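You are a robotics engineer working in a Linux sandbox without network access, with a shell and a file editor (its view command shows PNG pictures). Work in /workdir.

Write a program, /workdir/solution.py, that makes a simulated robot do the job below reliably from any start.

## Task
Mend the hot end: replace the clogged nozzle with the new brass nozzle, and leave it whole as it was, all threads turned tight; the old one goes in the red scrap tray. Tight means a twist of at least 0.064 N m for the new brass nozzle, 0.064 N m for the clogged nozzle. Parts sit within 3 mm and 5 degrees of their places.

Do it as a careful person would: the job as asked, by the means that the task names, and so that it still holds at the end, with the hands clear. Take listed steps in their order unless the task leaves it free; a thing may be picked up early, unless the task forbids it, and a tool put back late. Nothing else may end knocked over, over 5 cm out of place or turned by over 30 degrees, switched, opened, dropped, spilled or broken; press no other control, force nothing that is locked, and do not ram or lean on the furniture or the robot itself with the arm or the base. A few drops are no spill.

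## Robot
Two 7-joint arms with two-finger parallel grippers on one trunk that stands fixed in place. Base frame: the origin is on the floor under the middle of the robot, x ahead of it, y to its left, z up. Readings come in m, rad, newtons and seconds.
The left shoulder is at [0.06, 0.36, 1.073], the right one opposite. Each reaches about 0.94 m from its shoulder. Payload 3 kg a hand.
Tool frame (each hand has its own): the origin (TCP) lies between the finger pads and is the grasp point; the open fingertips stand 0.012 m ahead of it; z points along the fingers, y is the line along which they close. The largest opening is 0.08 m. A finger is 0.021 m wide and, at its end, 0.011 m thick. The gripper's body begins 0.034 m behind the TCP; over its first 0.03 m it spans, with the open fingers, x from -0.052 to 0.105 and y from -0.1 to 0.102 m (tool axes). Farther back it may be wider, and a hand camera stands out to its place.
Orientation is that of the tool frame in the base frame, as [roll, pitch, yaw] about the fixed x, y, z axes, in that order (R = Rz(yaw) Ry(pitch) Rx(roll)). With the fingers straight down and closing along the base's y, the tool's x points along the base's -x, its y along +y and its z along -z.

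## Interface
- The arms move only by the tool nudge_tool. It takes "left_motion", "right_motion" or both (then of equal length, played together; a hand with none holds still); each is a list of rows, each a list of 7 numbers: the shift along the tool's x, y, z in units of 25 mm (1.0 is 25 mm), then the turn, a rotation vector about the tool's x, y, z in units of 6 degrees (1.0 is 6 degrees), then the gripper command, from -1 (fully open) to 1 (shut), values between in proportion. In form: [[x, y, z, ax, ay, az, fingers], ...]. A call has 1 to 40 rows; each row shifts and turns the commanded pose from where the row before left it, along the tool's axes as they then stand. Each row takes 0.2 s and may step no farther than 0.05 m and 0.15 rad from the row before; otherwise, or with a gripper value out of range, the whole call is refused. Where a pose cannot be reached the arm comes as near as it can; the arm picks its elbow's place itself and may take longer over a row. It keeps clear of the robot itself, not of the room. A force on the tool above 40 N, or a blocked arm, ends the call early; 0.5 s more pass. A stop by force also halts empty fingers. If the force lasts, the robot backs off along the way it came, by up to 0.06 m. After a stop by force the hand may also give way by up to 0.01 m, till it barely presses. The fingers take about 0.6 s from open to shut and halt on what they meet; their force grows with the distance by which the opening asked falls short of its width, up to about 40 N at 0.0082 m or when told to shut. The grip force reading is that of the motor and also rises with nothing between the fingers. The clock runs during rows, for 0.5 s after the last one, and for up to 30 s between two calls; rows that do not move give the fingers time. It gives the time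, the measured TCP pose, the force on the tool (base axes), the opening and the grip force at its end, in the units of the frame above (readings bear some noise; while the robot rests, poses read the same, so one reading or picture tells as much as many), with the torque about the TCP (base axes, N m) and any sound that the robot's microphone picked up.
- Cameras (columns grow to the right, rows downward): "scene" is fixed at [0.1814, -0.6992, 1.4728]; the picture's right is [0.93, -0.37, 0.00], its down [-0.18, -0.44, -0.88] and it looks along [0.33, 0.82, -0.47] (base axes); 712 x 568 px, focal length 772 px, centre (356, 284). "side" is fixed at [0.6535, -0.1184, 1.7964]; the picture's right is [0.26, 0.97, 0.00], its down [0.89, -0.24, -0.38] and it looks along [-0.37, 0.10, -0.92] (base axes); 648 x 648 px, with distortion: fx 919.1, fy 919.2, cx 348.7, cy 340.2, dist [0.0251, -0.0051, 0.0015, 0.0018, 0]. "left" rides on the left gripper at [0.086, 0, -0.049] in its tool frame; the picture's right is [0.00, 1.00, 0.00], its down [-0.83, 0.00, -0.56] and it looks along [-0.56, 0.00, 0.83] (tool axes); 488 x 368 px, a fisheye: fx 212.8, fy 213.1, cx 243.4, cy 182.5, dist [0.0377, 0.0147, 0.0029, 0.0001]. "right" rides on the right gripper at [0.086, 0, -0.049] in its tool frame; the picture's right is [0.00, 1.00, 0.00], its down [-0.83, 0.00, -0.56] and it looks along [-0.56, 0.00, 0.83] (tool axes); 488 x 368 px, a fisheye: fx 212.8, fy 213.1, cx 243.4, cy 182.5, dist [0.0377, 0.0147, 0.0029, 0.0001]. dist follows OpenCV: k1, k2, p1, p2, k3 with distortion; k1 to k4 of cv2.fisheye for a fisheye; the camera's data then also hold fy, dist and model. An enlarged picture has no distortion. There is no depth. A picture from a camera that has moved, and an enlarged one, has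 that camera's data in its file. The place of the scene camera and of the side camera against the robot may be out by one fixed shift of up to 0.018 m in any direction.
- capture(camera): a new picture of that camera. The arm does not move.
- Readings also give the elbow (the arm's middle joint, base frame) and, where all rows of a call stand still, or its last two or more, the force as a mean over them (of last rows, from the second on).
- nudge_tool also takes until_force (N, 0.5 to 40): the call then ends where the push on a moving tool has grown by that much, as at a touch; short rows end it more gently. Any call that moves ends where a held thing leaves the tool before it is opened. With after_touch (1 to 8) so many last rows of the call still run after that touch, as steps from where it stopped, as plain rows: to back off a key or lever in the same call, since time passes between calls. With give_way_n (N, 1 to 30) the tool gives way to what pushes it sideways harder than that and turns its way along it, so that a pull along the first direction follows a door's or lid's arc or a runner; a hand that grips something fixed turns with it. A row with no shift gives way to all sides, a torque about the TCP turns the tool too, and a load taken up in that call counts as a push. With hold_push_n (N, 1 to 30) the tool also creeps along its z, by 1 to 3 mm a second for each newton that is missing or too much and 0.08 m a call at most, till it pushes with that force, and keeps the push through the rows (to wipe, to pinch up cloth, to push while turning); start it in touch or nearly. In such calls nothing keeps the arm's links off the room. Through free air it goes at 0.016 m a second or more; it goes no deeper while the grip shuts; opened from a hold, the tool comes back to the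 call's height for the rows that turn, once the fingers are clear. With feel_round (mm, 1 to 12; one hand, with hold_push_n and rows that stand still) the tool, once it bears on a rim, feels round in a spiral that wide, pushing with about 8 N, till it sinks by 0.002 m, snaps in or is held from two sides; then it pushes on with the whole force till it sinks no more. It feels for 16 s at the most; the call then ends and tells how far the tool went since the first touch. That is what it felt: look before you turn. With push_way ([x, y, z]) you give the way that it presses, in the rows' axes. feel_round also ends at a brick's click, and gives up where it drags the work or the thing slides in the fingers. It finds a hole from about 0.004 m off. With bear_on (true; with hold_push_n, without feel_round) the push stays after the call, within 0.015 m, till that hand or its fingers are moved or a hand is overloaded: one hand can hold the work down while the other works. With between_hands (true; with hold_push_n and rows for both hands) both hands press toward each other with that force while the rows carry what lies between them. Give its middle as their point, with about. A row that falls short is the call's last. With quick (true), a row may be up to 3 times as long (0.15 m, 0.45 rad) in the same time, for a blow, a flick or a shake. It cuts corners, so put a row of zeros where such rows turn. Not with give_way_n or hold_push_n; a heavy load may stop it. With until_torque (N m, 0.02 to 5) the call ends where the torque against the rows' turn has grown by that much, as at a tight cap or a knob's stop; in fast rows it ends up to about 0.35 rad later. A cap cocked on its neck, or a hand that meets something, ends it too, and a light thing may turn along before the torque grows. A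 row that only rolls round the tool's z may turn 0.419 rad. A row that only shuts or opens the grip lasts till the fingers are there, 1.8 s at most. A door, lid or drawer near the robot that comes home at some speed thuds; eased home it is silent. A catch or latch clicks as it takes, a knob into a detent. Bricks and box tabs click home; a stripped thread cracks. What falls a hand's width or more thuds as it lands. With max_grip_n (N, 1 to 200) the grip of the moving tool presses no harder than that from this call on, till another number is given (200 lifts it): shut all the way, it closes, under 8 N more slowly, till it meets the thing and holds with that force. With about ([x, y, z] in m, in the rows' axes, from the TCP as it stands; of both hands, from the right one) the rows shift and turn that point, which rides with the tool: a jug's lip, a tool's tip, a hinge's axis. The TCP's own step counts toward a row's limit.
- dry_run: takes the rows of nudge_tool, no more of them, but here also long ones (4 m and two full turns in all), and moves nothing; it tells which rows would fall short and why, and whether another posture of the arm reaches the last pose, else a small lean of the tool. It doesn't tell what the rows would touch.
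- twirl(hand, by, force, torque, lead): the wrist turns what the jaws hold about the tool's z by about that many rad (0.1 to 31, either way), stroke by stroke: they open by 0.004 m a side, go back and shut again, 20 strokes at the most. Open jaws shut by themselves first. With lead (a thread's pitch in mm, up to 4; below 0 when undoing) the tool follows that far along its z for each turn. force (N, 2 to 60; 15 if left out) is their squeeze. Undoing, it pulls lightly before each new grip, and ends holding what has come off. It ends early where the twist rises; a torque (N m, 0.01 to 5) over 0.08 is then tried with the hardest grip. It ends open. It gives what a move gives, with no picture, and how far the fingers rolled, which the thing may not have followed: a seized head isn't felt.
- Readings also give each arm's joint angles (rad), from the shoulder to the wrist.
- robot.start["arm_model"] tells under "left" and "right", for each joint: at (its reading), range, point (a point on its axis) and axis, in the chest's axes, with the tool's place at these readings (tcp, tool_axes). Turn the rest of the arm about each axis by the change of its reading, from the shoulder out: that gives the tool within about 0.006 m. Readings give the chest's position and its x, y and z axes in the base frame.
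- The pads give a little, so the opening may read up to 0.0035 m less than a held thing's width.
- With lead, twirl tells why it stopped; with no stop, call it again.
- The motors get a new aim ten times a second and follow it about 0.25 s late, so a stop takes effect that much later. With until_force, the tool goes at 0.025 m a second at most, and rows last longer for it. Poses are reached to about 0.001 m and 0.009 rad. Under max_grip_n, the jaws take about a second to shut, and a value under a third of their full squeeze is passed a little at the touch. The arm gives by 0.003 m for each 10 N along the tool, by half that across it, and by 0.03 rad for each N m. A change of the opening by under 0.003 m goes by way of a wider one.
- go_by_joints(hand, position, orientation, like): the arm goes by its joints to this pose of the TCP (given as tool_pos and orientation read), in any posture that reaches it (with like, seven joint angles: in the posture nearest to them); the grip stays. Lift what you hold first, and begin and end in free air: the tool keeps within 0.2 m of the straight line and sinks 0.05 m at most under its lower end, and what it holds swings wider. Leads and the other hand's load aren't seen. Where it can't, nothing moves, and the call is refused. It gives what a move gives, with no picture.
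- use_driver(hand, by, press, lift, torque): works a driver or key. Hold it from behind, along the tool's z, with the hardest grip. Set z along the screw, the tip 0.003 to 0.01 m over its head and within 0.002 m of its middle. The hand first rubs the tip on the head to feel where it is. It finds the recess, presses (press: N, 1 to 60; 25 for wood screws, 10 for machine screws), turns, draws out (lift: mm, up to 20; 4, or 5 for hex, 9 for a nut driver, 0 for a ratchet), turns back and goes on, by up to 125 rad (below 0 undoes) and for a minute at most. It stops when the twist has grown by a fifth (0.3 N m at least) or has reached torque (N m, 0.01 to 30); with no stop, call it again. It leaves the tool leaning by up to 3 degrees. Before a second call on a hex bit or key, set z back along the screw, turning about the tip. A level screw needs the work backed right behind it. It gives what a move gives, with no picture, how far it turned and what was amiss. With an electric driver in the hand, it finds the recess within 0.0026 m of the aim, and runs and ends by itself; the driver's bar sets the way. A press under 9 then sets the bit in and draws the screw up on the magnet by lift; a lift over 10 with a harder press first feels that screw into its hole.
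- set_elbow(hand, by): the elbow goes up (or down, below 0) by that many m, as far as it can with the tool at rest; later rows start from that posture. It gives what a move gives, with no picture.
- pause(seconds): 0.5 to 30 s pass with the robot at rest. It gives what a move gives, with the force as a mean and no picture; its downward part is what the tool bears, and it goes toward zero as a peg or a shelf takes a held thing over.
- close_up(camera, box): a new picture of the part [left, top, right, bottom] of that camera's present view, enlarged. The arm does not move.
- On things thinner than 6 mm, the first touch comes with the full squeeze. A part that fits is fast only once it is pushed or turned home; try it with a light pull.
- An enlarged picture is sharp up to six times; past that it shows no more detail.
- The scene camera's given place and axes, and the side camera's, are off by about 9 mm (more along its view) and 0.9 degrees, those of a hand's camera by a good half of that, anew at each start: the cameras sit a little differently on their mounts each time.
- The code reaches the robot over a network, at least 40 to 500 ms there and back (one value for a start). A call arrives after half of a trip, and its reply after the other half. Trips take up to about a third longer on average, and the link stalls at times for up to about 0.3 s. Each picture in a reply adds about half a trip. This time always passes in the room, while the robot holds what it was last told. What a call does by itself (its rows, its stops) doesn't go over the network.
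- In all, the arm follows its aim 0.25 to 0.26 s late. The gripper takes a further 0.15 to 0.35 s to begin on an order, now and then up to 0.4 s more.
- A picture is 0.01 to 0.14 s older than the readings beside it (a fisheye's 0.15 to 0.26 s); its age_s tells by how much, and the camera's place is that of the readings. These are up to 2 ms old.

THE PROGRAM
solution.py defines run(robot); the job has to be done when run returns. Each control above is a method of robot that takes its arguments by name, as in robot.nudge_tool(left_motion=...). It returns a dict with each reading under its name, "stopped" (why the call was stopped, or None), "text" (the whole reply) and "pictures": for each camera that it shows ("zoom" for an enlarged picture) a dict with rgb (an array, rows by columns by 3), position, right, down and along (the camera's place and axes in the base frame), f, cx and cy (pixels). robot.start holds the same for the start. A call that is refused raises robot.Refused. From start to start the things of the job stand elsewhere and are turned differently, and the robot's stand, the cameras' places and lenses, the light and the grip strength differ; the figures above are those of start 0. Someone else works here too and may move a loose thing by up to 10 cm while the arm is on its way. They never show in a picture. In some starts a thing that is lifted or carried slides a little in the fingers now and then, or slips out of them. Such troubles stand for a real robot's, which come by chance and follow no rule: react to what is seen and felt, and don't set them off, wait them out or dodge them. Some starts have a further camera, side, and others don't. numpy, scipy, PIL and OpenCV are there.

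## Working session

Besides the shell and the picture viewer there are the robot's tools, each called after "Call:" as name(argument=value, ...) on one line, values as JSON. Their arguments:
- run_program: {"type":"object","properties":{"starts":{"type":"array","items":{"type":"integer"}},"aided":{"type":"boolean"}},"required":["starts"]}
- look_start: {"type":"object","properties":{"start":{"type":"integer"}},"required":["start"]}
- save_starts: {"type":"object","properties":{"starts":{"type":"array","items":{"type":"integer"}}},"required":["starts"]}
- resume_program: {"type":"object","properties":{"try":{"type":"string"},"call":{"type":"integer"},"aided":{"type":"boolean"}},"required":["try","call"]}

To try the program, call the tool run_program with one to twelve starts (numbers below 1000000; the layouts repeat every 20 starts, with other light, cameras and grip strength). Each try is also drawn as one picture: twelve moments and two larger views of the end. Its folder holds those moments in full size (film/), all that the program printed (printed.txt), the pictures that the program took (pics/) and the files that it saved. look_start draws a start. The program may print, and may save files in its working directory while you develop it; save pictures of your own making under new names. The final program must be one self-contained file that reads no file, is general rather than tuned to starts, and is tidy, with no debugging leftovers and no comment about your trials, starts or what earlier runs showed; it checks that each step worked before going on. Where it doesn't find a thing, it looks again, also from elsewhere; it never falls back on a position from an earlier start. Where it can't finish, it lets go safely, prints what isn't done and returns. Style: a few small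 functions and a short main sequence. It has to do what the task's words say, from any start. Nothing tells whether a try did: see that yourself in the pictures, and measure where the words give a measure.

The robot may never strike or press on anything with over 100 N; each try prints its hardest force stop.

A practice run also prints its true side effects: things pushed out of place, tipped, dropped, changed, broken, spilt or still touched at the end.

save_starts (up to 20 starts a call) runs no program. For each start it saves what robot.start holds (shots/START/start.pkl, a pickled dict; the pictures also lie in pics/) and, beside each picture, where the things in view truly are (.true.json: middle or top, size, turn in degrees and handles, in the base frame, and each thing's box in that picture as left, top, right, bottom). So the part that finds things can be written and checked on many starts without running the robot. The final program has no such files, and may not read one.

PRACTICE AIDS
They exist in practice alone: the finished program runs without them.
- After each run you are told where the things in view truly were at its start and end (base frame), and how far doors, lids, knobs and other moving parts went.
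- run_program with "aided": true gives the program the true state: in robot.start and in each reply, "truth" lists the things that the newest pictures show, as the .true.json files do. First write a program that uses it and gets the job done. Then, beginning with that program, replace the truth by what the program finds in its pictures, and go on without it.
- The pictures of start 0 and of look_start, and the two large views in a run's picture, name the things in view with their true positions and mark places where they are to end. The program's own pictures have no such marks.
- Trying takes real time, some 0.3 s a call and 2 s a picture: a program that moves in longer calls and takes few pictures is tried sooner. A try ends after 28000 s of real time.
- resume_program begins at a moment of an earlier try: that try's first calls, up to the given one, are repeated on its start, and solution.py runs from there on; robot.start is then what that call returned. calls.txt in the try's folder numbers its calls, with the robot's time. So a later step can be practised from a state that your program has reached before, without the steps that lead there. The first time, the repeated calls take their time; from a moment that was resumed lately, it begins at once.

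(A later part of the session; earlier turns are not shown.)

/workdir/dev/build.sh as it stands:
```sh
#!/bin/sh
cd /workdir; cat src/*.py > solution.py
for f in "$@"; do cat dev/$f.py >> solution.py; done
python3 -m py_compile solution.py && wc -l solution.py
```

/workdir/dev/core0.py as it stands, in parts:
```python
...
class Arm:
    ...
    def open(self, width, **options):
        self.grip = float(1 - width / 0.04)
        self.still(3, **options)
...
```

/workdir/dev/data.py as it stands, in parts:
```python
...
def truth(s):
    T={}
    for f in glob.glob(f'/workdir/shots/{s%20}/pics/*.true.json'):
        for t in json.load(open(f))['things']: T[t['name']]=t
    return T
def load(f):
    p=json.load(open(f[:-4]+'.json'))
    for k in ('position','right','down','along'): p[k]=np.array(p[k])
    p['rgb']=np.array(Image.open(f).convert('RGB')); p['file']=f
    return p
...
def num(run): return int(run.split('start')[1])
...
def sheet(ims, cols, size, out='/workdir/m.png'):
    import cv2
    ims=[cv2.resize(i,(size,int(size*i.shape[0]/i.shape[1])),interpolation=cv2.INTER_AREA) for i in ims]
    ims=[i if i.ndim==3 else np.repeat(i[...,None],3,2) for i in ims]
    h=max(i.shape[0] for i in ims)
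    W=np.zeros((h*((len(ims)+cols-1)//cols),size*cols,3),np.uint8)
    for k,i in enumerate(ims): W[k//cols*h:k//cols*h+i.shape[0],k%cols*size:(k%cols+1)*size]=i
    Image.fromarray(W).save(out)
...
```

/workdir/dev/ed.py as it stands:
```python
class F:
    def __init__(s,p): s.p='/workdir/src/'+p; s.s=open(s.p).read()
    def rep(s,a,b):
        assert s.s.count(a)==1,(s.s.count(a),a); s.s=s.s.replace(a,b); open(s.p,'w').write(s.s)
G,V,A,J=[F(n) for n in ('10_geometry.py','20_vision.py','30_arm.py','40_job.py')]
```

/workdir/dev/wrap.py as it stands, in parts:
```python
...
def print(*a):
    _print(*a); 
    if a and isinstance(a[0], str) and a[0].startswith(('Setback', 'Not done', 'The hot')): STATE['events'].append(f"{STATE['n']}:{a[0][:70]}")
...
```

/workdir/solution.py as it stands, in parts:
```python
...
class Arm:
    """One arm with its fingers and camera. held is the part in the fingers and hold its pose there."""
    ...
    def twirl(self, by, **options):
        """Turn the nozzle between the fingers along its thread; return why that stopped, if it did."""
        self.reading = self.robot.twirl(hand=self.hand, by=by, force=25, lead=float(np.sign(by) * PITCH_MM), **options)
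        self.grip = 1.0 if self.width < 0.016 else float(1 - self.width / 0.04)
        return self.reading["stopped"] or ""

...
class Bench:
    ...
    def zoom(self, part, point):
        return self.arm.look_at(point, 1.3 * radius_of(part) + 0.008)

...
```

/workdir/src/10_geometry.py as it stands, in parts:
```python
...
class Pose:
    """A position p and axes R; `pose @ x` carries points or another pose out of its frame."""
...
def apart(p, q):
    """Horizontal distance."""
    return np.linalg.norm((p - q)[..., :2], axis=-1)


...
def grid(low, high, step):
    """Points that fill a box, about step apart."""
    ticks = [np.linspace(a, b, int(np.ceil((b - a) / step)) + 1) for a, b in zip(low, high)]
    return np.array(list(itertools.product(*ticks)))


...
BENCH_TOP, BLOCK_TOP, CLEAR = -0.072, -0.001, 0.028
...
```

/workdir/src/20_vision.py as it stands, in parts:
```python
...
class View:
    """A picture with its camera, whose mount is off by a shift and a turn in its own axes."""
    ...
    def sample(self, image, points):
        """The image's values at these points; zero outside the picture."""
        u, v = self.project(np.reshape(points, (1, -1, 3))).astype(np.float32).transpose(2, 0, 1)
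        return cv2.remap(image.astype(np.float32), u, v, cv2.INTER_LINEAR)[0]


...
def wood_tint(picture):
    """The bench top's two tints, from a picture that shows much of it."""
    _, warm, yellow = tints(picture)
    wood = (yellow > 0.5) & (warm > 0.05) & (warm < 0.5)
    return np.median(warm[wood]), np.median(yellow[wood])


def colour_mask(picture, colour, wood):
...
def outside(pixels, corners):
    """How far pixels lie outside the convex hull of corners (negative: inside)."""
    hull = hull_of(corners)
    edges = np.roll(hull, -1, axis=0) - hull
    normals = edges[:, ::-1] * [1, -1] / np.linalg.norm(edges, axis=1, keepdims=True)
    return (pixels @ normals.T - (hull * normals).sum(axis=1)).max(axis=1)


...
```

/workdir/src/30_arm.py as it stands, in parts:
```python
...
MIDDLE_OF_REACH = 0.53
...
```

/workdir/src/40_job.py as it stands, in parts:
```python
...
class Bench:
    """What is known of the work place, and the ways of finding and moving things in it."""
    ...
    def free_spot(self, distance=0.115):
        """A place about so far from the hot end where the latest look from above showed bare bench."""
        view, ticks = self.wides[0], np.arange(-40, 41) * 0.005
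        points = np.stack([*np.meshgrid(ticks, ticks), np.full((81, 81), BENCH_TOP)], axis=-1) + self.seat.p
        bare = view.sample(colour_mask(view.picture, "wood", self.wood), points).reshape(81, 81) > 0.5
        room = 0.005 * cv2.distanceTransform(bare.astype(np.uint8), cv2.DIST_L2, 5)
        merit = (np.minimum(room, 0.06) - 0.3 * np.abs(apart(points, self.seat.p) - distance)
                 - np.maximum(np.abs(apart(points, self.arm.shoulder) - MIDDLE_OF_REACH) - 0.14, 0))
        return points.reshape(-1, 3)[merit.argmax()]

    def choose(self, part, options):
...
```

View /workdir/m.png

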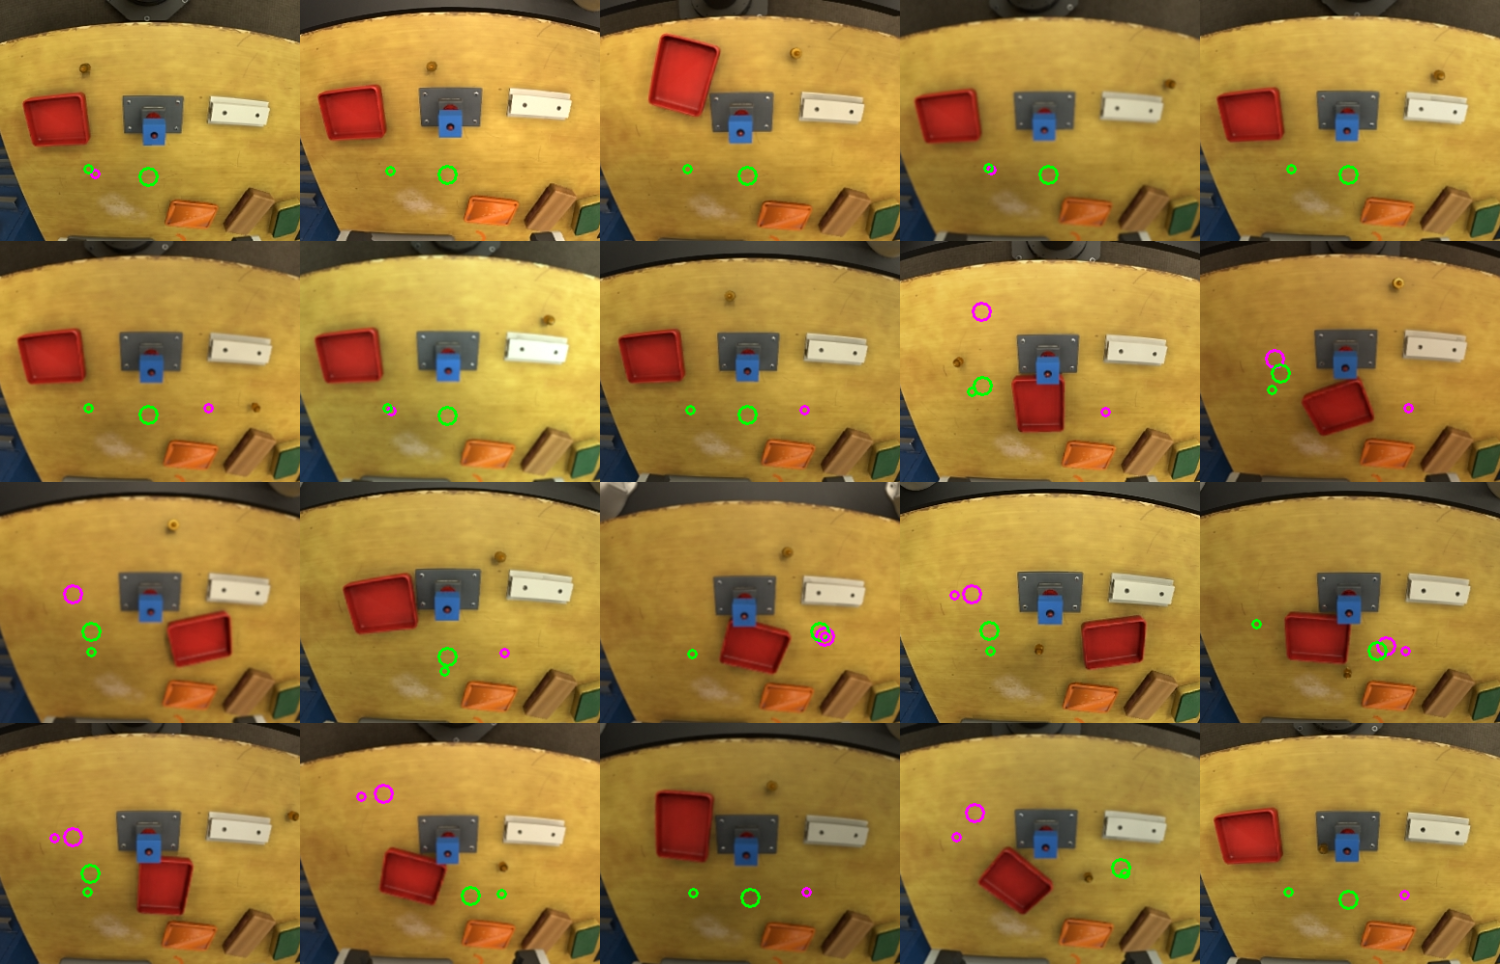

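```bash
cd /workdir/dev && python3 - <<'E'
from ed import *
J.rep('''        """A place about so far from the hot end where the latest look from above showed bare bench."""
''','''        """A bare place on the bench, about so far from the hot end and well in from the edge."""
''')
J.rep("""        room = 0.005 * cv2.distanceTransform(bare.astype(np.uint8), cv2.DIST_L2, 5)
        merit = (np.minimum(room, 0.06) - 0.3 * np.abs(apart(points, self.seat.p) - distance)
                 - np.maximum(np.abs(apart(points, self.arm.shoulder) - MIDDLE_OF_REACH) - 0.14, 0))
        return points.reshape(-1, 3)[merit.argmax()]
""","""        room = 0.005 * cv2.distanceTransform(bare.astype(np.uint8), cv2.DIST_L2, 5).ravel()
        points = points.reshape(-1, 3)
        inward = -outside(points[:, :2], points[room > 0.01, :2])
        merit = (np.minimum(room, 0.05) + 0.2 * np.minimum(inward, 0.14)
                 - 0.3 * np.abs(apart(points, self.seat.p) - distance)
                 - np.maximum(np.abs(apart(points, self.arm.shoulder) - MIDDLE_OF_REACH) - 0.14, 0))
        return points[merit.argmax()]
""")
E
python3 - <<'E'
import sys; sys.path.insert(0,'/workdir/dev')
from data import *
exec(''.join(open(f).read() for f in sorted(glob.glob('/workdir/src/*.py'))))
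from types import SimpleNamespace as N
for run in sorted(glob.glob('/workdir/runs/02[89]_*'))[:20]:
    run=run.split('/')[-1]; seat=np.array(truth(num(run))['silicone sock']['centre'])
    fs=[f for f in sorted(glob.glob(f'/workdir/runs/{run}/pics/*.png')) if '/000_' not in f]
    zooms=0
    for f in fs:
        if 'zoom' in f: zooms+=1
        elif zooms>=12: break
    p=load(f); side=1 if 'left' in f else -1
    b=N(wides=[View(p,np.zeros(6))],seat=Pose(seat),wood=wood_tint(p),arm=N(shoulder=np.array([0.06,0.36*side,1.07])))
    print(run[-3:],[(Bench.free_spot(b,d)-seat)[:2].round(3).tolist() for d in (0.115,0.145)],end='; ')
E
```

```text
100 [[0.075, 0.075], [0.105, -0.1]]; 101 [[0.08, 0.08], [0.105, -0.1]]; 102 [[0.08, -0.08], [0.1, -0.105]]; 103 [[0.085, -0.075], [0.1, -0.105]]; 104 [[0.08, 0.08], [0.105, -0.1]]; 105 [[0.08, 0.08], [0.1, -0.105]]; 106 [[0.08, 0.08], [0.1, -0.105]]; 107 [[0.08, 0.08], [0.105, -0.1]]; 108 [[0.08, 0.08], [0.1, 0.105]]; 109 [[0.075, 0.085], [0.1, 0.105]]; 110 [[0.08, -0.08], [0.105, -0.1]]; 111 [[0.08, 0.08], [0.105, 0.1]]; 112 [[0.1, -0.1], [0.105, -0.1]]; 113 [[0.08, -0.08], [0.105, -0.1]]; 114 [[0.08, 0.08], [0.105, 0.1]]; 115 [[0.08, -0.08], [0.1, -0.105]]; 116 [[0.1, 0.055], [0.105, 0.09]]; 117 [[0.08, 0.08], [0.105, -0.1]]; 118 [[-0.04, -0.105], [0.105, 0.11]]; 119 [[0.08, -0.08], [0.1, -0.105]]; 
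```

```bash
cd /workdir/dev && python3 - <<'E'
from ed import *
s=J.s; a=s.index("        view, ticks = self.wides[0]"); b=s.index("        inward = -outside")
J.rep(s[a:b],"""        view, n, step = self.wides[0], 121, 0.005
        points = self.seat.p + [[x * step, y * step, BENCH_TOP] for x, y in np.ndindex(n, n)] - [0.3, 0.3, 0]
        bare = view.sample(colour_mask(view.picture, "wood", self.wood), points).reshape(n, n) > 0.5
        room = step * cv2.distanceTransform(bare.astype(np.uint8), cv2.DIST_L2, 5).ravel()
""".replace("""        points = self.seat.p + [[x * step, y * step, BENCH_TOP] for x, y in np.ndindex(n, n)] - [0.3, 0.3, 0]
""","""        points = self.seat.p + grid([-0.3, -0.3, BENCH_TOP], [0.3, 0.3, BENCH_TOP], step)
""").replace("view, n, step = self.wides[0], 121, 0.005","view, step = self.wides[0], 0.005").replace(""".reshape(n, n) > 0.5
        room = step * cv2.distanceTransform(bare.astype(np.uint8), cv2.DIST_L2, 5).ravel()""",""" > 0.5
        square = bare.astype(np.uint8).reshape(int(np.sqrt(len(points))), -1)
        room = step * cv2.distanceTransform(square, cv2.DIST_L2, 5).ravel()""").replace("square","chart"))
J.rep("np.minimum(inward, 0.14)","np.minimum(inward, 0.16)")
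E
cat > spots2.py <<'E'
from data import *
exec(''.join(open(f).read() for f in sorted(glob.glob('/workdir/src/*.py'))))
from types import SimpleNamespace as N
import time
for run in sorted(glob.glob('/workdir/runs/02[89]_*'))[:20]:
    run=run.split('/')[-1]; seat=np.array(truth(num(run))['silicone sock']['centre'])
    fs=[f for f in sorted(glob.glob(f'/workdir/runs/{run}/pics/*.png')) if '/000_' not in f]
    zooms=0
    for f in fs:
        if 'zoom' in f: zooms+=1
        elif zooms>=12: break
    p=load(f); side=1 if 'left' in f else -1
    b=N(wides=[View(p,np.zeros(6))],seat=Pose(seat),wood=wood_tint(p),arm=N(shoulder=np.array([0.06,0.36*side,1.07])))
    t=time.time(); print(run[-3:],[(Bench.free_spot(b,d)-seat)[:2].round(3).tolist() for d in (0.115,0.145)],end='; ')
print(time.time()-t)
E
python3 spots2.py; grep -n -A14 "def free_spot" ../src/40_job.py
```

```text
100 [[0.115, 0.0], [0.105, -0.1]]; 101 [[0.115, 0.0], [0.1, 0.105]]; 102 [[0.115, 0.0], [0.1, -0.105]]; 103 [[0.115, 0.0], [0.1, -0.105]]; 104 [[0.115, 0.0], [0.1, -0.105]]; 105 [[0.115, 0.0], [0.1, -0.105]]; 106 [[0.115, 0.0], [0.1, -0.105]]; 107 [[0.115, 0.0], [0.1, 0.105]]; 108 [[0.065, 0.095], [0.1, 0.105]]; 109 [[0.065, 0.095], [0.1, 0.105]]; 110 [[0.065, -0.095], [0.1, -0.105]]; 111 [[0.115, 0.0], [0.1, 0.105]]; 112 [[0.06, 0.12], [0.105, -0.1]]; 113 [[0.065, -0.095], [0.1, -0.105]]; 114 [[0.065, 0.095], [0.1, 0.105]]; 115 [[0.065, -0.095], [0.1, -0.105]]; 116 [[0.11, 0.035], [0.105, 0.09]]; 117 [[0.115, 0.0], [0.1, -0.105]]; 118 [[0.005, -0.125], [0.065, 0.13]]; 119 [[0.115, 0.0], [0.1, -0.105]]; 0.07109951972961426
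174:    def free_spot(self, distance=0.115):
175-        """A bare place on the bench, about so far from the hot end and well in from the edge."""
176-        view, step = self.wides[0], 0.005
177-        points = self.seat.p + grid([-0.3, -0.3, BENCH_TOP], [0.3, 0.3, BENCH_TOP], step)
178-        bare = view.sample(colour_mask(view.picture, "wood", self.wood), points) > 0.5
179-        chart = bare.astype(np.uint8).reshape(int(np.sqrt(len(points))), -1)
180-        room = step * cv2.distanceTransform(chart, cv2.DIST_L2, 5).ravel()
181-        inward = -outside(points[:, :2], points[room > 0.01, :2])
182-        merit = (np.minimum(room, 0.05) + 0.2 * np.minimum(inward, 0.16)
183-                 - 0.3 * np.abs(apart(points, self.seat.p) - distance)
184-                 - np.maximum(np.abs(apart(points, self.arm.shoulder) - MIDDLE_OF_REACH) - 0.14, 0))
185-        return points[merit.argmax()]
186-
187-    def choose(self, part, options):
188-        """Of these options, the one in reach that is liked best and leaves the hand the most room."""
```

```bash
cd /workdir; dev/build.sh
```

```text
940 solution.py
```

Call:
run_program(starts=[138,128,136,121,122,123,125,126,127,129,130,131])

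```text
start 138: the program ran to its end; ended at 438 s after 141 calls; force stops 0; side effects: none; picture: runs/030_start138/film.png
truly, at the start (base frame, m): new brass nozzle middle [0.459, 0.128, 0.913], turned 4.0 degrees; silicone sock middle [0.385, 0.06, 0.972], turned -90.0 degrees; clogged nozzle middle [0.385, 0.06, 0.976], turned -90.0 degrees; scrap top [0.471, 0.011, 0.904], turned 47.0 degrees; sponge middle [0.61, 0.375, 0.916]; sanding block middle [0.585, 0.265, 0.914], turned -18.0 degrees; filament end middle [0.549, 0.435, 0.901], turned -90.0 degrees; red scrap tray middle [0.471, 0.011, 0.911], turned 47.0 degrees; printed test pin middle [0.72, 0.235, 0.925], turned -90.0 degrees; printed fit gauge middle [0.75, 0.3, 0.914], turned -70.0 degrees; spare build plate middle [0.64, 0.54, 0.902], turned -83.0 degrees; printed box cover middle [0.59, 0.14, 0.907], turned -99.0 degrees; bed glue tin middle [0.77, 0.41, 0.91], turned -114.0 degrees; nozzle holder middle [0.375, 0.195, 0.907], turned -90.0 degrees; felt dauber middle [0.785, 0.5, 0.935], turned -90.0 degrees
truly, at the end (base frame, m): new brass nozzle middle [0.385, 0.06, 0.976], turned 52.0 degrees; silicone sock middle [0.385, 0.06, 0.972], turned -90.0 degrees; clogged nozzle middle [0.473, 0.012, 0.917], turned 151.0 degrees; scrap top [0.471, 0.011, 0.904], turned 47.0 degrees; filament end middle [0.549, 0.435, 0.901], turned -90.0 degrees; spare build plate middle [0.64, 0.54, 0.902], turned -83.0 degrees
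The hot end is mended.

start 128: the program ran to its end; ended at 438 s after 142 calls; force stops 0; side effects: none; picture: runs/030_start128/film.png
truly, at the start (base frame, m): new brass nozzle middle [0.389, -0.178, 0.913], turned -59.0 degrees; silicone sock middle [0.385, -0.04, 0.972], turned -90.0 degrees; clogged nozzle middle [0.385, -0.04, 0.976], turned -90.0 degrees; scrap top [0.468, -0.054, 0.904], turned -178.0 degrees; sanding block middle [0.585, 0.165, 0.914], turned -18.0 degrees; printed test pin middle [0.72, 0.135, 0.925], turned -90.0 degrees; sponge middle [0.61, 0.275, 0.916]; printed fit gauge middle [0.75, 0.2, 0.914], turned -70.0 degrees; printed box cover middle [0.59, 0.04, 0.907], turned -99.0 degrees; peeled brim middle [0.685, 0.026, 0.9], turned 40.0 degrees; bed glue tin middle [0.77, 0.31, 0.91], turned -114.0 degrees; filament end middle [0.549, 0.335, 0.901], turned -90.0 degrees; soaking tub middle [0.86, 0.08, 0.938], turned -90.0 degrees; glue tin lid middle [0.84, 0.25, 0.904], turned -90.0 degrees; felt dauber middle [0.785, 0.4, 0.935], turned -90.0 degrees; nozzle holder middle [0.375, 0.095, 0.907], turned -90.0 degrees
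truly, at the end (base frame, m): new brass nozzle middle [0.385, -0.04, 0.976], turned 5.0 degrees; silicone sock middle [0.385, -0.04, 0.972], turned -90.0 degrees; clogged nozzle middle [0.469, -0.054, 0.917], turned 165.0 degrees; scrap top [0.468, -0.054, 0.904], turned -178.0 degrees
The hot end is mended.

start 136: the program ran to its end; ended at 562 s after 153 calls; force stops 0; side effects: none; picture: runs/030_start136/film.png
truly, at the start (base frame, m): new brass nozzle middle [0.534, 0.048, 0.913], turned -37.0 degrees; silicone sock middle [0.485, -0.04, 0.972], turned -90.0 degrees; clogged nozzle middle [0.485, -0.04, 0.976], turned -90.0 degrees; scrap top [0.554, -0.1, 0.904], turned -108.0 degrees; red scrap tray middle [0.554, -0.1, 0.911], turned -108.0 degrees; sponge middle [0.71, 0.275, 0.916]; sanding block middle [0.685, 0.165, 0.914], turned -18.0 degrees; nozzle holder middle [0.475, 0.095, 0.907], turned -90.0 degrees; printed test pin middle [0.82, 0.135, 0.925], turned -90.0 degrees; printed box cover middle [0.69, 0.04, 0.907], turned -99.0 degrees; printed fit gauge middle [0.85, 0.2, 0.914], turned -70.0 degrees; spare build plate middle [0.74, 0.44, 0.902], turned -83.0 degrees; bed glue tin middle [0.87, 0.31, 0.91], turned -114.0 degrees; peeled brim middle [0.785, 0.026, 0.9], turned 40.0 degrees; felt dauber middle [0.885, 0.4, 0.935], turned -90.0 degrees
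truly, at the end (base frame, m): new brass nozzle middle [0.485, -0.04, 0.976], turned -172.0 degrees; silicone sock middle [0.485, -0.04, 0.972], turned -90.0 degrees; clogged nozzle middle [0.555, -0.1, 0.917], turned -82.0 degrees; scrap top [0.554, -0.1, 0.904], turned -108.0 degrees
The hot end is mended.

start 121: the program ran to its end; ended at 614 s after 187 calls; force stops 0; side effects: none; picture: runs/030_start121/film.png
truly, at the start (base frame, m): new brass nozzle middle [0.274, 0.036, 0.913], turned -84.0 degrees; silicone sock middle [0.335, 0.06, 0.972], turned -90.0 degrees; clogged nozzle middle [0.335, 0.06, 0.976], turned -90.0 degrees; scrap top [0.335, -0.09, 0.904], turned -90.0 degrees; sanding block middle [0.535, 0.265, 0.914], turned -18.0 degrees; sponge middle [0.56, 0.375, 0.916]; printed test pin middle [0.67, 0.235, 0.925], turned -90.0 degrees; printed box cover middle [0.54, 0.14, 0.907], turned -99.0 degrees; printed fit gauge middle [0.7, 0.3, 0.914], turned -70.0 degrees; nozzle holder middle [0.325, 0.195, 0.907], turned -90.0 degrees; peeled brim middle [0.635, 0.126, 0.9], turned 40.0 degrees; red scrap tray middle [0.335, -0.09, 0.911], turned -90.0 degrees; bed glue tin middle [0.72, 0.41, 0.91], turned -114.0 degrees; sample tray middle [0.76, -0.04, 0.914], turned -90.0 degrees; soaking tub middle [0.81, 0.18, 0.938], turned -90.0 degrees
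truly, at the end (base frame, m): new brass nozzle middle [0.335, 0.06, 0.976], turned -100.0 degrees; silicone sock middle [0.335, 0.06, 0.972], turned -89.0 degrees; clogged nozzle middle [0.337, -0.091, 0.917], turned 101.0 degrees; scrap top [0.335, -0.09, 0.904], turned -90.0 degrees; spare build plate middle [0.59, 0.54, 0.902], turned -83.0 degrees; sponge middle [0.56, 0.375, 0.916]
Setback: the new nozzle is not in the block
The hot end is mended.

start 122: the program ran to its end; ended at 491 s after 149 calls; force stops 0; side effects: none; picture: runs/030_start122/film.png
truly, at the start (base frame, m): new brass nozzle middle [0.299, 0.181, 0.913], turned 121.0 degrees; silicone sock middle [0.385, 0.11, 0.972], turned -90.0 degrees; clogged nozzle middle [0.385, 0.11, 0.976], turned -90.0 degrees; scrap top [0.326, 0.031, 0.904], turned 160.0 degrees; sponge middle [0.61, 0.425, 0.916]; sanding block middle [0.585, 0.315, 0.914], turned -18.0 degrees; filament end middle [0.549, 0.485, 0.901], turned -90.0 degrees; red scrap tray middle [0.326, 0.031, 0.911], turned 160.0 degrees; printed test pin middle [0.72, 0.285, 0.925], turned -90.0 degrees; printed box cover middle [0.59, 0.19, 0.907], turned -99.0 degrees; printed fit gauge middle [0.75, 0.35, 0.914], turned -70.0 degrees; nozzle holder middle [0.375, 0.245, 0.907], turned -90.0 degrees; spare build plate middle [0.64, 0.59, 0.902], turned -83.0 degrees; bed glue tin middle [0.77, 0.46, 0.91], turned -114.0 degrees; peeled brim middle [0.685, 0.176, 0.9], turned 40.0 degrees; felt dauber middle [0.785, 0.55, 0.935], turned -90.0 degrees
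truly, at the end (base frame, m): new brass nozzle middle [0.385, 0.11, 0.976], turned 140.0 degrees; silicone sock middle [0.385, 0.11, 0.972], turned -90.0 degrees; clogged nozzle middle [0.329, 0.031, 0.917], turned -135.0 degrees; scrap top [0.327, 0.031, 0.904], turned 160.0 degrees; sponge middle [0.61, 0.425, 0.916]
The hot end is mended.

start 123: the program ran to its end; ended at 483 s after 162 calls; force stops 0; side effects: none; picture: runs/030_start123/film.png
truly, at the start (base frame, m): new brass nozzle middle [0.379, 0.249, 0.913], turned 97.0 degrees; silicone sock middle [0.435, 0.06, 0.972], turned -90.0 degrees; clogged nozzle middle [0.435, 0.06, 0.976], turned -90.0 degrees; scrap top [0.435, -0.09, 0.904], turned -90.0 degrees; red scrap tray middle [0.435, -0.09, 0.911], turned -90.0 degrees; nozzle holder middle [0.425, 0.195, 0.907], turned -90.0 degrees; sanding block middle [0.635, 0.265, 0.914], turned -18.0 degrees; filament end middle [0.6, 0.435, 0.901], turned -90.0 degrees; sponge middle [0.66, 0.375, 0.916]; sample tray middle [0.86, -0.04, 0.914], turned -90.0 degrees; printed box cover middle [0.64, 0.14, 0.907], turned -99.0 degrees; peeled brim middle [0.735, 0.126, 0.9], turned 40.0 degrees; sample gear middle [0.96, -0.09, 0.91], turned -90.0 degrees; printed test pin middle [0.77, 0.235, 0.925], turned -90.0 degrees; spare build plate middle [0.69, 0.54, 0.902], turned -83.0 degrees
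truly, at the end (base frame, m): new brass nozzle middle [0.435, 0.06, 0.976], turned 100.0 degrees; silicone sock middle [0.435, 0.06, 0.972], turned -90.0 degrees; clogged nozzle middle [0.437, -0.09, 0.917], turned -156.0 degrees; scrap top [0.435, -0.09, 0.904], turned -90.0 degrees
Setback: the new brass nozzle slipped out of the fingers
The hot end is mended.

start 125: the program ran to its end; ended at 633 s after 201 calls; force stops 0; side effects: none; picture: runs/030_start125/film.png
truly, at the start (base frame, m): new brass nozzle middle [0.522, 0.294, 0.913], turned -108.0 degrees; silicone sock middle [0.435, 0.11, 0.972], turned -90.0 degrees; clogged nozzle middle [0.435, 0.11, 0.976], turned -90.0 degrees; scrap top [0.435, -0.04, 0.904], turned -90.0 degrees; red scrap tray middle [0.435, -0.04, 0.911], turned -90.0 degrees; nozzle holder middle [0.425, 0.245, 0.907], turned -90.0 degrees; sanding block middle [0.635, 0.315, 0.914], turned -18.0 degrees; sponge middle [0.66, 0.425, 0.916]; filament end middle [0.6, 0.485, 0.901], turned -90.0 degrees; printed box cover middle [0.64, 0.19, 0.907], turned -99.0 degrees
truly, at the end (base frame, m): new brass nozzle middle [0.435, 0.11, 0.976], turned -62.0 degrees; silicone sock middle [0.435, 0.11, 0.972], turned -180.0 degrees; clogged nozzle middle [0.437, -0.04, 0.917], turned -23.0 degrees; scrap top [0.435, -0.04, 0.904], turned -90.0 degrees; filament end middle [0.6, 0.485, 0.901], turned -90.0 degrees
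Setback: the silicone sock slipped out of the fingers
Setback: the silicone sock has moved
The hot end is mended.

start 126: the program ran to its end; ended at 490 s after 146 calls; force stops 0; side effects: none; picture: runs/030_start126/film.png
truly, at the start (base frame, m): new brass nozzle middle [0.378, 0.103, 0.913], turned -99.0 degrees; silicone sock middle [0.435, -0.04, 0.972], turned -90.0 degrees; clogged nozzle middle [0.435, -0.04, 0.976], turned -90.0 degrees; scrap top [0.435, -0.19, 0.904], turned -90.0 degrees; red scrap tray middle [0.435, -0.19, 0.911], turned -90.0 degrees; sanding block middle [0.635, 0.165, 0.914], turned -18.0 degrees; sponge middle [0.66, 0.275, 0.916]; printed box cover middle [0.64, 0.04, 0.907], turned -99.0 degrees; printed test pin middle [0.77, 0.135, 0.925], turned -90.0 degrees; nozzle holder middle [0.425, 0.095, 0.907], turned -90.0 degrees; peeled brim middle [0.735, 0.026, 0.9], turned 40.0 degrees; printed fit gauge middle [0.8, 0.2, 0.914], turned -70.0 degrees; bed glue tin middle [0.82, 0.31, 0.91], turned -114.0 degrees
truly, at the end (base frame, m): new brass nozzle middle [0.435, -0.04, 0.976], turned -98.0 degrees; silicone sock middle [0.435, -0.04, 0.972], turned -90.0 degrees; clogged nozzle middle [0.437, -0.193, 0.917], turned 119.0 degrees; scrap top [0.436, -0.19, 0.904], turned -90.0 degrees
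The hot end is mended.

start 127: the program ran to its end; ended at 486 s after 167 calls; force stops 0; side effects: none; picture: runs/030_start127/film.png
truly, at the start (base frame, m): new brass nozzle middle [0.252, 0.036, 0.913], turned -136.0 degrees; silicone sock middle [0.335, 0.06, 0.972], turned -90.0 degrees; clogged nozzle middle [0.335, 0.06, 0.976], turned -90.0 degrees; scrap top [0.335, -0.09, 0.904], turned -90.0 degrees; sanding block middle [0.535, 0.265, 0.914], turned -18.0 degrees; sponge middle [0.56, 0.375, 0.916]; printed box cover middle [0.54, 0.14, 0.907], turned -99.0 degrees; printed test pin middle [0.67, 0.235, 0.925], turned -90.0 degrees; nozzle holder middle [0.325, 0.195, 0.907], turned -90.0 degrees; filament end middle [0.5, 0.435, 0.901], turned -90.0 degrees; printed fit gauge middle [0.7, 0.3, 0.914], turned -70.0 degrees; peeled brim middle [0.635, 0.126, 0.9], turned 40.0 degrees; bed glue tin middle [0.72, 0.41, 0.91], turned -114.0 degrees; spare build plate middle [0.59, 0.54, 0.902], turned -83.0 degrees; red scrap tray middle [0.335, -0.09, 0.911], turned -90.0 degrees; sample tray middle [0.76, -0.04, 0.914], turned -90.0 degrees
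truly, at the end (base frame, m): new brass nozzle middle [0.335, 0.06, 0.976], turned -148.0 degrees; silicone sock middle [0.335, 0.06, 0.972], turned 90.0 degrees; clogged nozzle middle [0.339, -0.09, 0.917], turned 166.0 degrees; scrap top [0.335, -0.09, 0.904], turned -90.0 degrees; spare build plate middle [0.59, 0.54, 0.902], turned -83.0 degrees; sponge middle [0.56, 0.375, 0.916]
Setback: the silicone sock slipped out of the fingers
The hot end is mended.

start 129: the program ran to its end; ended at 516 s after 148 calls; force stops 0; side effects: none; picture: runs/030_start129/film.png
truly, at the start (base frame, m): new brass nozzle middle [0.288, 0.027, 0.913], turned 73.0 degrees; silicone sock middle [0.385, -0.04, 0.972], turned -90.0 degrees; clogged nozzle middle [0.385, -0.04, 0.976], turned -90.0 degrees; scrap top [0.48, -0.052, 0.904], turned -69.0 degrees; sponge middle [0.61, 0.275, 0.916]; sanding block middle [0.585, 0.165, 0.914], turned -18.0 degrees; filament end middle [0.55, 0.335, 0.901], turned -90.0 degrees; printed test pin middle [0.72, 0.135, 0.925], turned -90.0 degrees; printed box cover middle [0.59, 0.04, 0.907], turned -99.0 degrees; printed fit gauge middle [0.75, 0.2, 0.914], turned -70.0 degrees; nozzle holder middle [0.375, 0.095, 0.907], turned -90.0 degrees; sample tray middle [0.81, -0.14, 0.914], turned -90.0 degrees; spare build plate middle [0.64, 0.44, 0.902], turned -83.0 degrees; bed glue tin middle [0.77, 0.31, 0.91], turned -114.0 degrees; red scrap tray middle [0.48, -0.052, 0.911], turned -69.0 degrees; peeled brim middle [0.685, 0.026, 0.9], turned 40.0 degrees
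truly, at the end (base frame, m): new brass nozzle middle [0.385, -0.04, 0.976], turned 104.0 degrees; silicone sock middle [0.385, -0.04, 0.972], turned -90.0 degrees; clogged nozzle middle [0.479, -0.052, 0.917], turned -15.0 degrees; scrap top [0.48, -0.052, 0.904], turned -69.0 degrees
The hot end is mended.

start 130: the program ran to its end; ended at 592 s after 208 calls; force stops 0; side effects: none; picture: runs/030_start130/film.png
truly, at the start (base frame, m): new brass nozzle middle [0.239, 0.089, 0.913], turned 162.0 degrees; silicone sock middle [0.335, 0.06, 0.972], turned -90.0 degrees; clogged nozzle middle [0.335, 0.06, 0.976], turned -90.0 degrees; scrap top [0.41, 0.143, 0.904], turned 105.0 degrees; sponge middle [0.56, 0.375, 0.916]; filament end middle [0.5, 0.435, 0.901], turned -90.0 degrees; sanding block middle [0.535, 0.265, 0.914], turned -18.0 degrees; spare build plate middle [0.59, 0.54, 0.902], turned -83.0 degrees; red scrap tray middle [0.41, 0.143, 0.911], turned 105.0 degrees; bed glue tin middle [0.72, 0.41, 0.91], turned -114.0 degrees; felt dauber middle [0.735, 0.5, 0.935], turned -90.0 degrees; printed fit gauge middle [0.7, 0.3, 0.914], turned -70.0 degrees; printed test pin middle [0.67, 0.235, 0.925], turned -90.0 degrees; nozzle holder middle [0.325, 0.195, 0.907], turned -90.0 degrees; printed box cover middle [0.54, 0.14, 0.907], turned -99.0 degrees; glue tin lid middle [0.79, 0.35, 0.904], turned -90.0 degrees
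truly, at the end (base frame, m): new brass nozzle middle [0.335, 0.06, 0.976], turned -167.0 degrees; silicone sock middle [0.335, 0.06, 0.972], turned -90.0 degrees; clogged nozzle middle [0.41, 0.145, 0.917], turned -75.0 degrees; scrap top [0.411, 0.144, 0.904], turned 105.0 degrees; filament end middle [0.5, 0.435, 0.901], turned -90.0 degrees; spare build plate middle [0.59, 0.54, 0.902], turned -83.0 degrees; sponge middle [0.56, 0.375, 0.916]
Setback: the new brass nozzle has moved
Setback: the new brass nozzle had to be laid better first
The hot end is mended.

start 131: the program ran to its end; ended at 524 s after 161 calls; force stops 0; side effects: none; picture: runs/030_start131/film.png
truly, at the start (base frame, m): new brass nozzle middle [0.285, 0.078, 0.913], turned -78.0 degrees; silicone sock middle [0.335, 0.01, 0.972], turned -90.0 degrees; clogged nozzle middle [0.335, 0.01, 0.976], turned -90.0 degrees; scrap top [0.353, -0.087, 0.904], turned -85.0 degrees; sanding block middle [0.535, 0.215, 0.914], turned -18.0 degrees; sponge middle [0.56, 0.325, 0.916]; printed test pin middle [0.67, 0.185, 0.925], turned -90.0 degrees; printed fit gauge middle [0.7, 0.25, 0.914], turned -70.0 degrees; printed box cover middle [0.54, 0.09, 0.907], turned -99.0 degrees; filament end middle [0.5, 0.385, 0.901], turned -90.0 degrees; red scrap tray middle [0.353, -0.087, 0.911], turned -85.0 degrees; peeled brim middle [0.635, 0.076, 0.9], turned 40.0 degrees; bed glue tin middle [0.72, 0.36, 0.91], turned -114.0 degrees; glue tin lid middle [0.79, 0.3, 0.904], turned -90.0 degrees; sample tray middle [0.76, -0.09, 0.914], turned -90.0 degrees; soaking tub middle [0.81, 0.13, 0.938], turned -90.0 degrees
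truly, at the end (base frame, m): new brass nozzle middle [0.335, 0.01, 0.976], turned 1.0 degrees; silicone sock middle [0.335, 0.01, 0.972], turned -91.0 degrees; clogged nozzle middle [0.355, -0.086, 0.917], turned -135.0 degrees; scrap top [0.353, -0.086, 0.904], turned -85.0 degrees; spare build plate middle [0.59, 0.49, 0.902], turned -83.0 degrees
Setback: the silicone sock has moved
The hot end is mended.
```

```bash
cd /workdir/dev; cp ../solution.py ../good_030.py; python3 - <<'E'
from data import *
import cv2
ims=[]
for s in (125,127):
    fs=[f for f in sorted(glob.glob(f'/workdir/runs/030_start{s}/pics/*zoom.png'))]
    for f in (fs[5],fs[7],fs[10],fs[-1]): ims.append(np.array(Image.open(f).convert('RGB')))
fs=[f for f in sorted(glob.glob(f'/workdir/runs/030_start121/pics/*zoom.png'))]
print(len(fs))
for f in fs[-20:-8]:
    im=np.array(Image.open(f).convert('RGB')); cv2.putText(im,f[-12:-9],(5,30),0,1,(255,255,255),2); ims.append(im)
sheet(ims,4,300)
E
grep -n twirl ../runs/030_start121/calls.txt
```

```text
43
69:69 161.0 s twirl
74:74 240.1 s twirl
76:76 300.9 s twirl
123:123 422.9 s twirl
127:127 498.6 s twirl
148:148 555.5 s twirl
```

View /workdir/m.png

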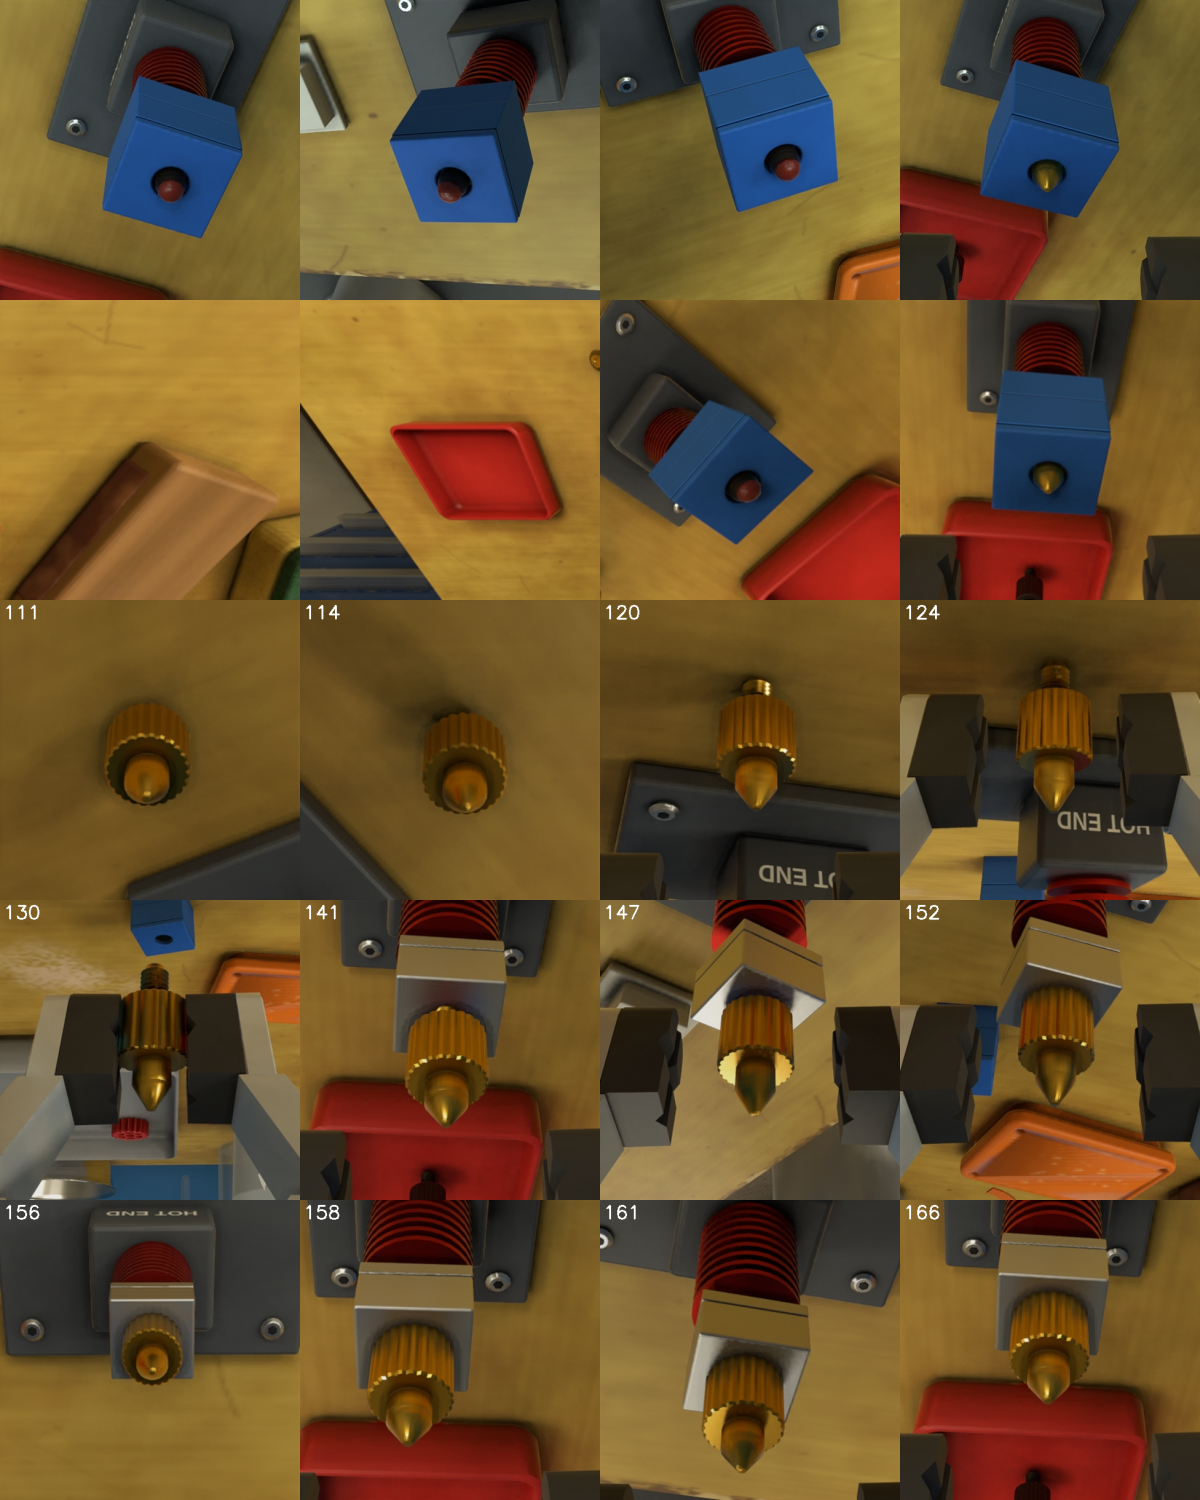

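```bash
cd /workdir; grep -n twirl runs/030_start138/calls.txt; sed -n 60,72p runs/030_start138/calls.txt | tr '\n' ';'; cat src/*.py > solution.py; cat >> solution.py <<'E'
def run(robot):
    for hand in ('left','right'):
        arm=Arm(robot,hand) if 0 else None
    hand=min(('left','right'),key=lambda h: robot.start[h+'_tool_pos'][2])
    r=robot.twirl(hand=hand,by=-31,force=25,lead=-1.0); print(r['stopped'],r[hand+'_gripper_width'],r['time'],r[hand+'_tool_pos'])
    r=robot.twirl(hand=hand,by=31,force=25,lead=1.0,torque=0.13); print(r['stopped'],r[hand+'_gripper_width'],r['time'],r[hand+'_tool_pos'])
E
```

```text
57:57 142.6 s twirl
59:59 202.0 s twirl
101:101 331.8 s twirl
106:106 381.8 s twirl
60 202.1 s dry_run;61 203.5 s nudge_tool;62 211.7 s nudge_tool;63 213.2 s nudge_tool;64 215.2 s nudge_tool;65 215.2 s capture;66 216.9 s nudge_tool;67 218.9 s nudge_tool;68 225.2 s nudge_tool;69 225.3 s capture;70 225.4 s close_up;71 227.4 s nudge_tool;72 227.5 s capture;
```

Call:
resume_program(try="030_start138", call=3)

```text
start 138: the program ran to its end; ended at 15 s after 2 calls; force stops 0; side effects: none; picture: runs/031_start138/film.png
truly, at the start (base frame, m): new brass nozzle middle [0.459, 0.128, 0.913], turned 4.0 degrees; silicone sock middle [0.385, 0.06, 0.972], turned -90.0 degrees; clogged nozzle middle [0.385, 0.06, 0.976], turned -90.0 degrees; scrap top [0.471, 0.011, 0.904], turned 47.0 degrees; sponge middle [0.61, 0.375, 0.916]; sanding block middle [0.585, 0.265, 0.914], turned -18.0 degrees; filament end middle [0.549, 0.435, 0.901], turned -90.0 degrees; red scrap tray middle [0.471, 0.011, 0.911], turned 47.0 degrees; printed test pin middle [0.72, 0.235, 0.925], turned -90.0 degrees; printed fit gauge middle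 [0.75, 0.3, 0.914], turned -70.0 degrees; spare build plate middle [0.64, 0.54, 0.902], turned -83.0 degrees; printed box cover middle [0.59, 0.14, 0.907], turned -99.0 degrees; bed glue tin middle [0.77, 0.41, 0.91], turned -114.0 degrees; nozzle holder middle [0.375, 0.195, 0.907], turned -90.0 degrees; felt dauber middle [0.785, 0.5, 0.935], turned -90.0 degrees
truly, at the end (base frame, m): new brass nozzle middle [0.459, 0.128, 0.913], turned 4.0 degrees; silicone sock middle [0.385, 0.06, 0.972], turned -90.0 degrees; clogged nozzle middle [0.385, 0.06, 0.976], turned -90.0 degrees; scrap top [0.471, 0.011, 0.904], turned 47.0 degrees; red scrap tray middle [0.471, 0.011, 0.911], turned 47.0 degrees; nozzle holder middle [0.375, 0.195, 0.907], turned -90.0 degrees; printed box cover middle [0.59, 0.14, 0.907], turned -99.0 degrees; peeled brim middle [0.685, 0.126, 0.9], turned 40.0 degrees; sanding block middle [0.585, 0.265, 0.914], turned -18.0 degrees; printed test pin middle [0.72, 0.235, 0.925], turned -90.0 degrees
the jaws are shut, and hold nothing 0.0001 12.9 [0.4189, 0.0006, 1.1514]
the jaws are shut, and hold nothing 0.0001 14.9 [0.4188, 0.0006, 1.1514]
```

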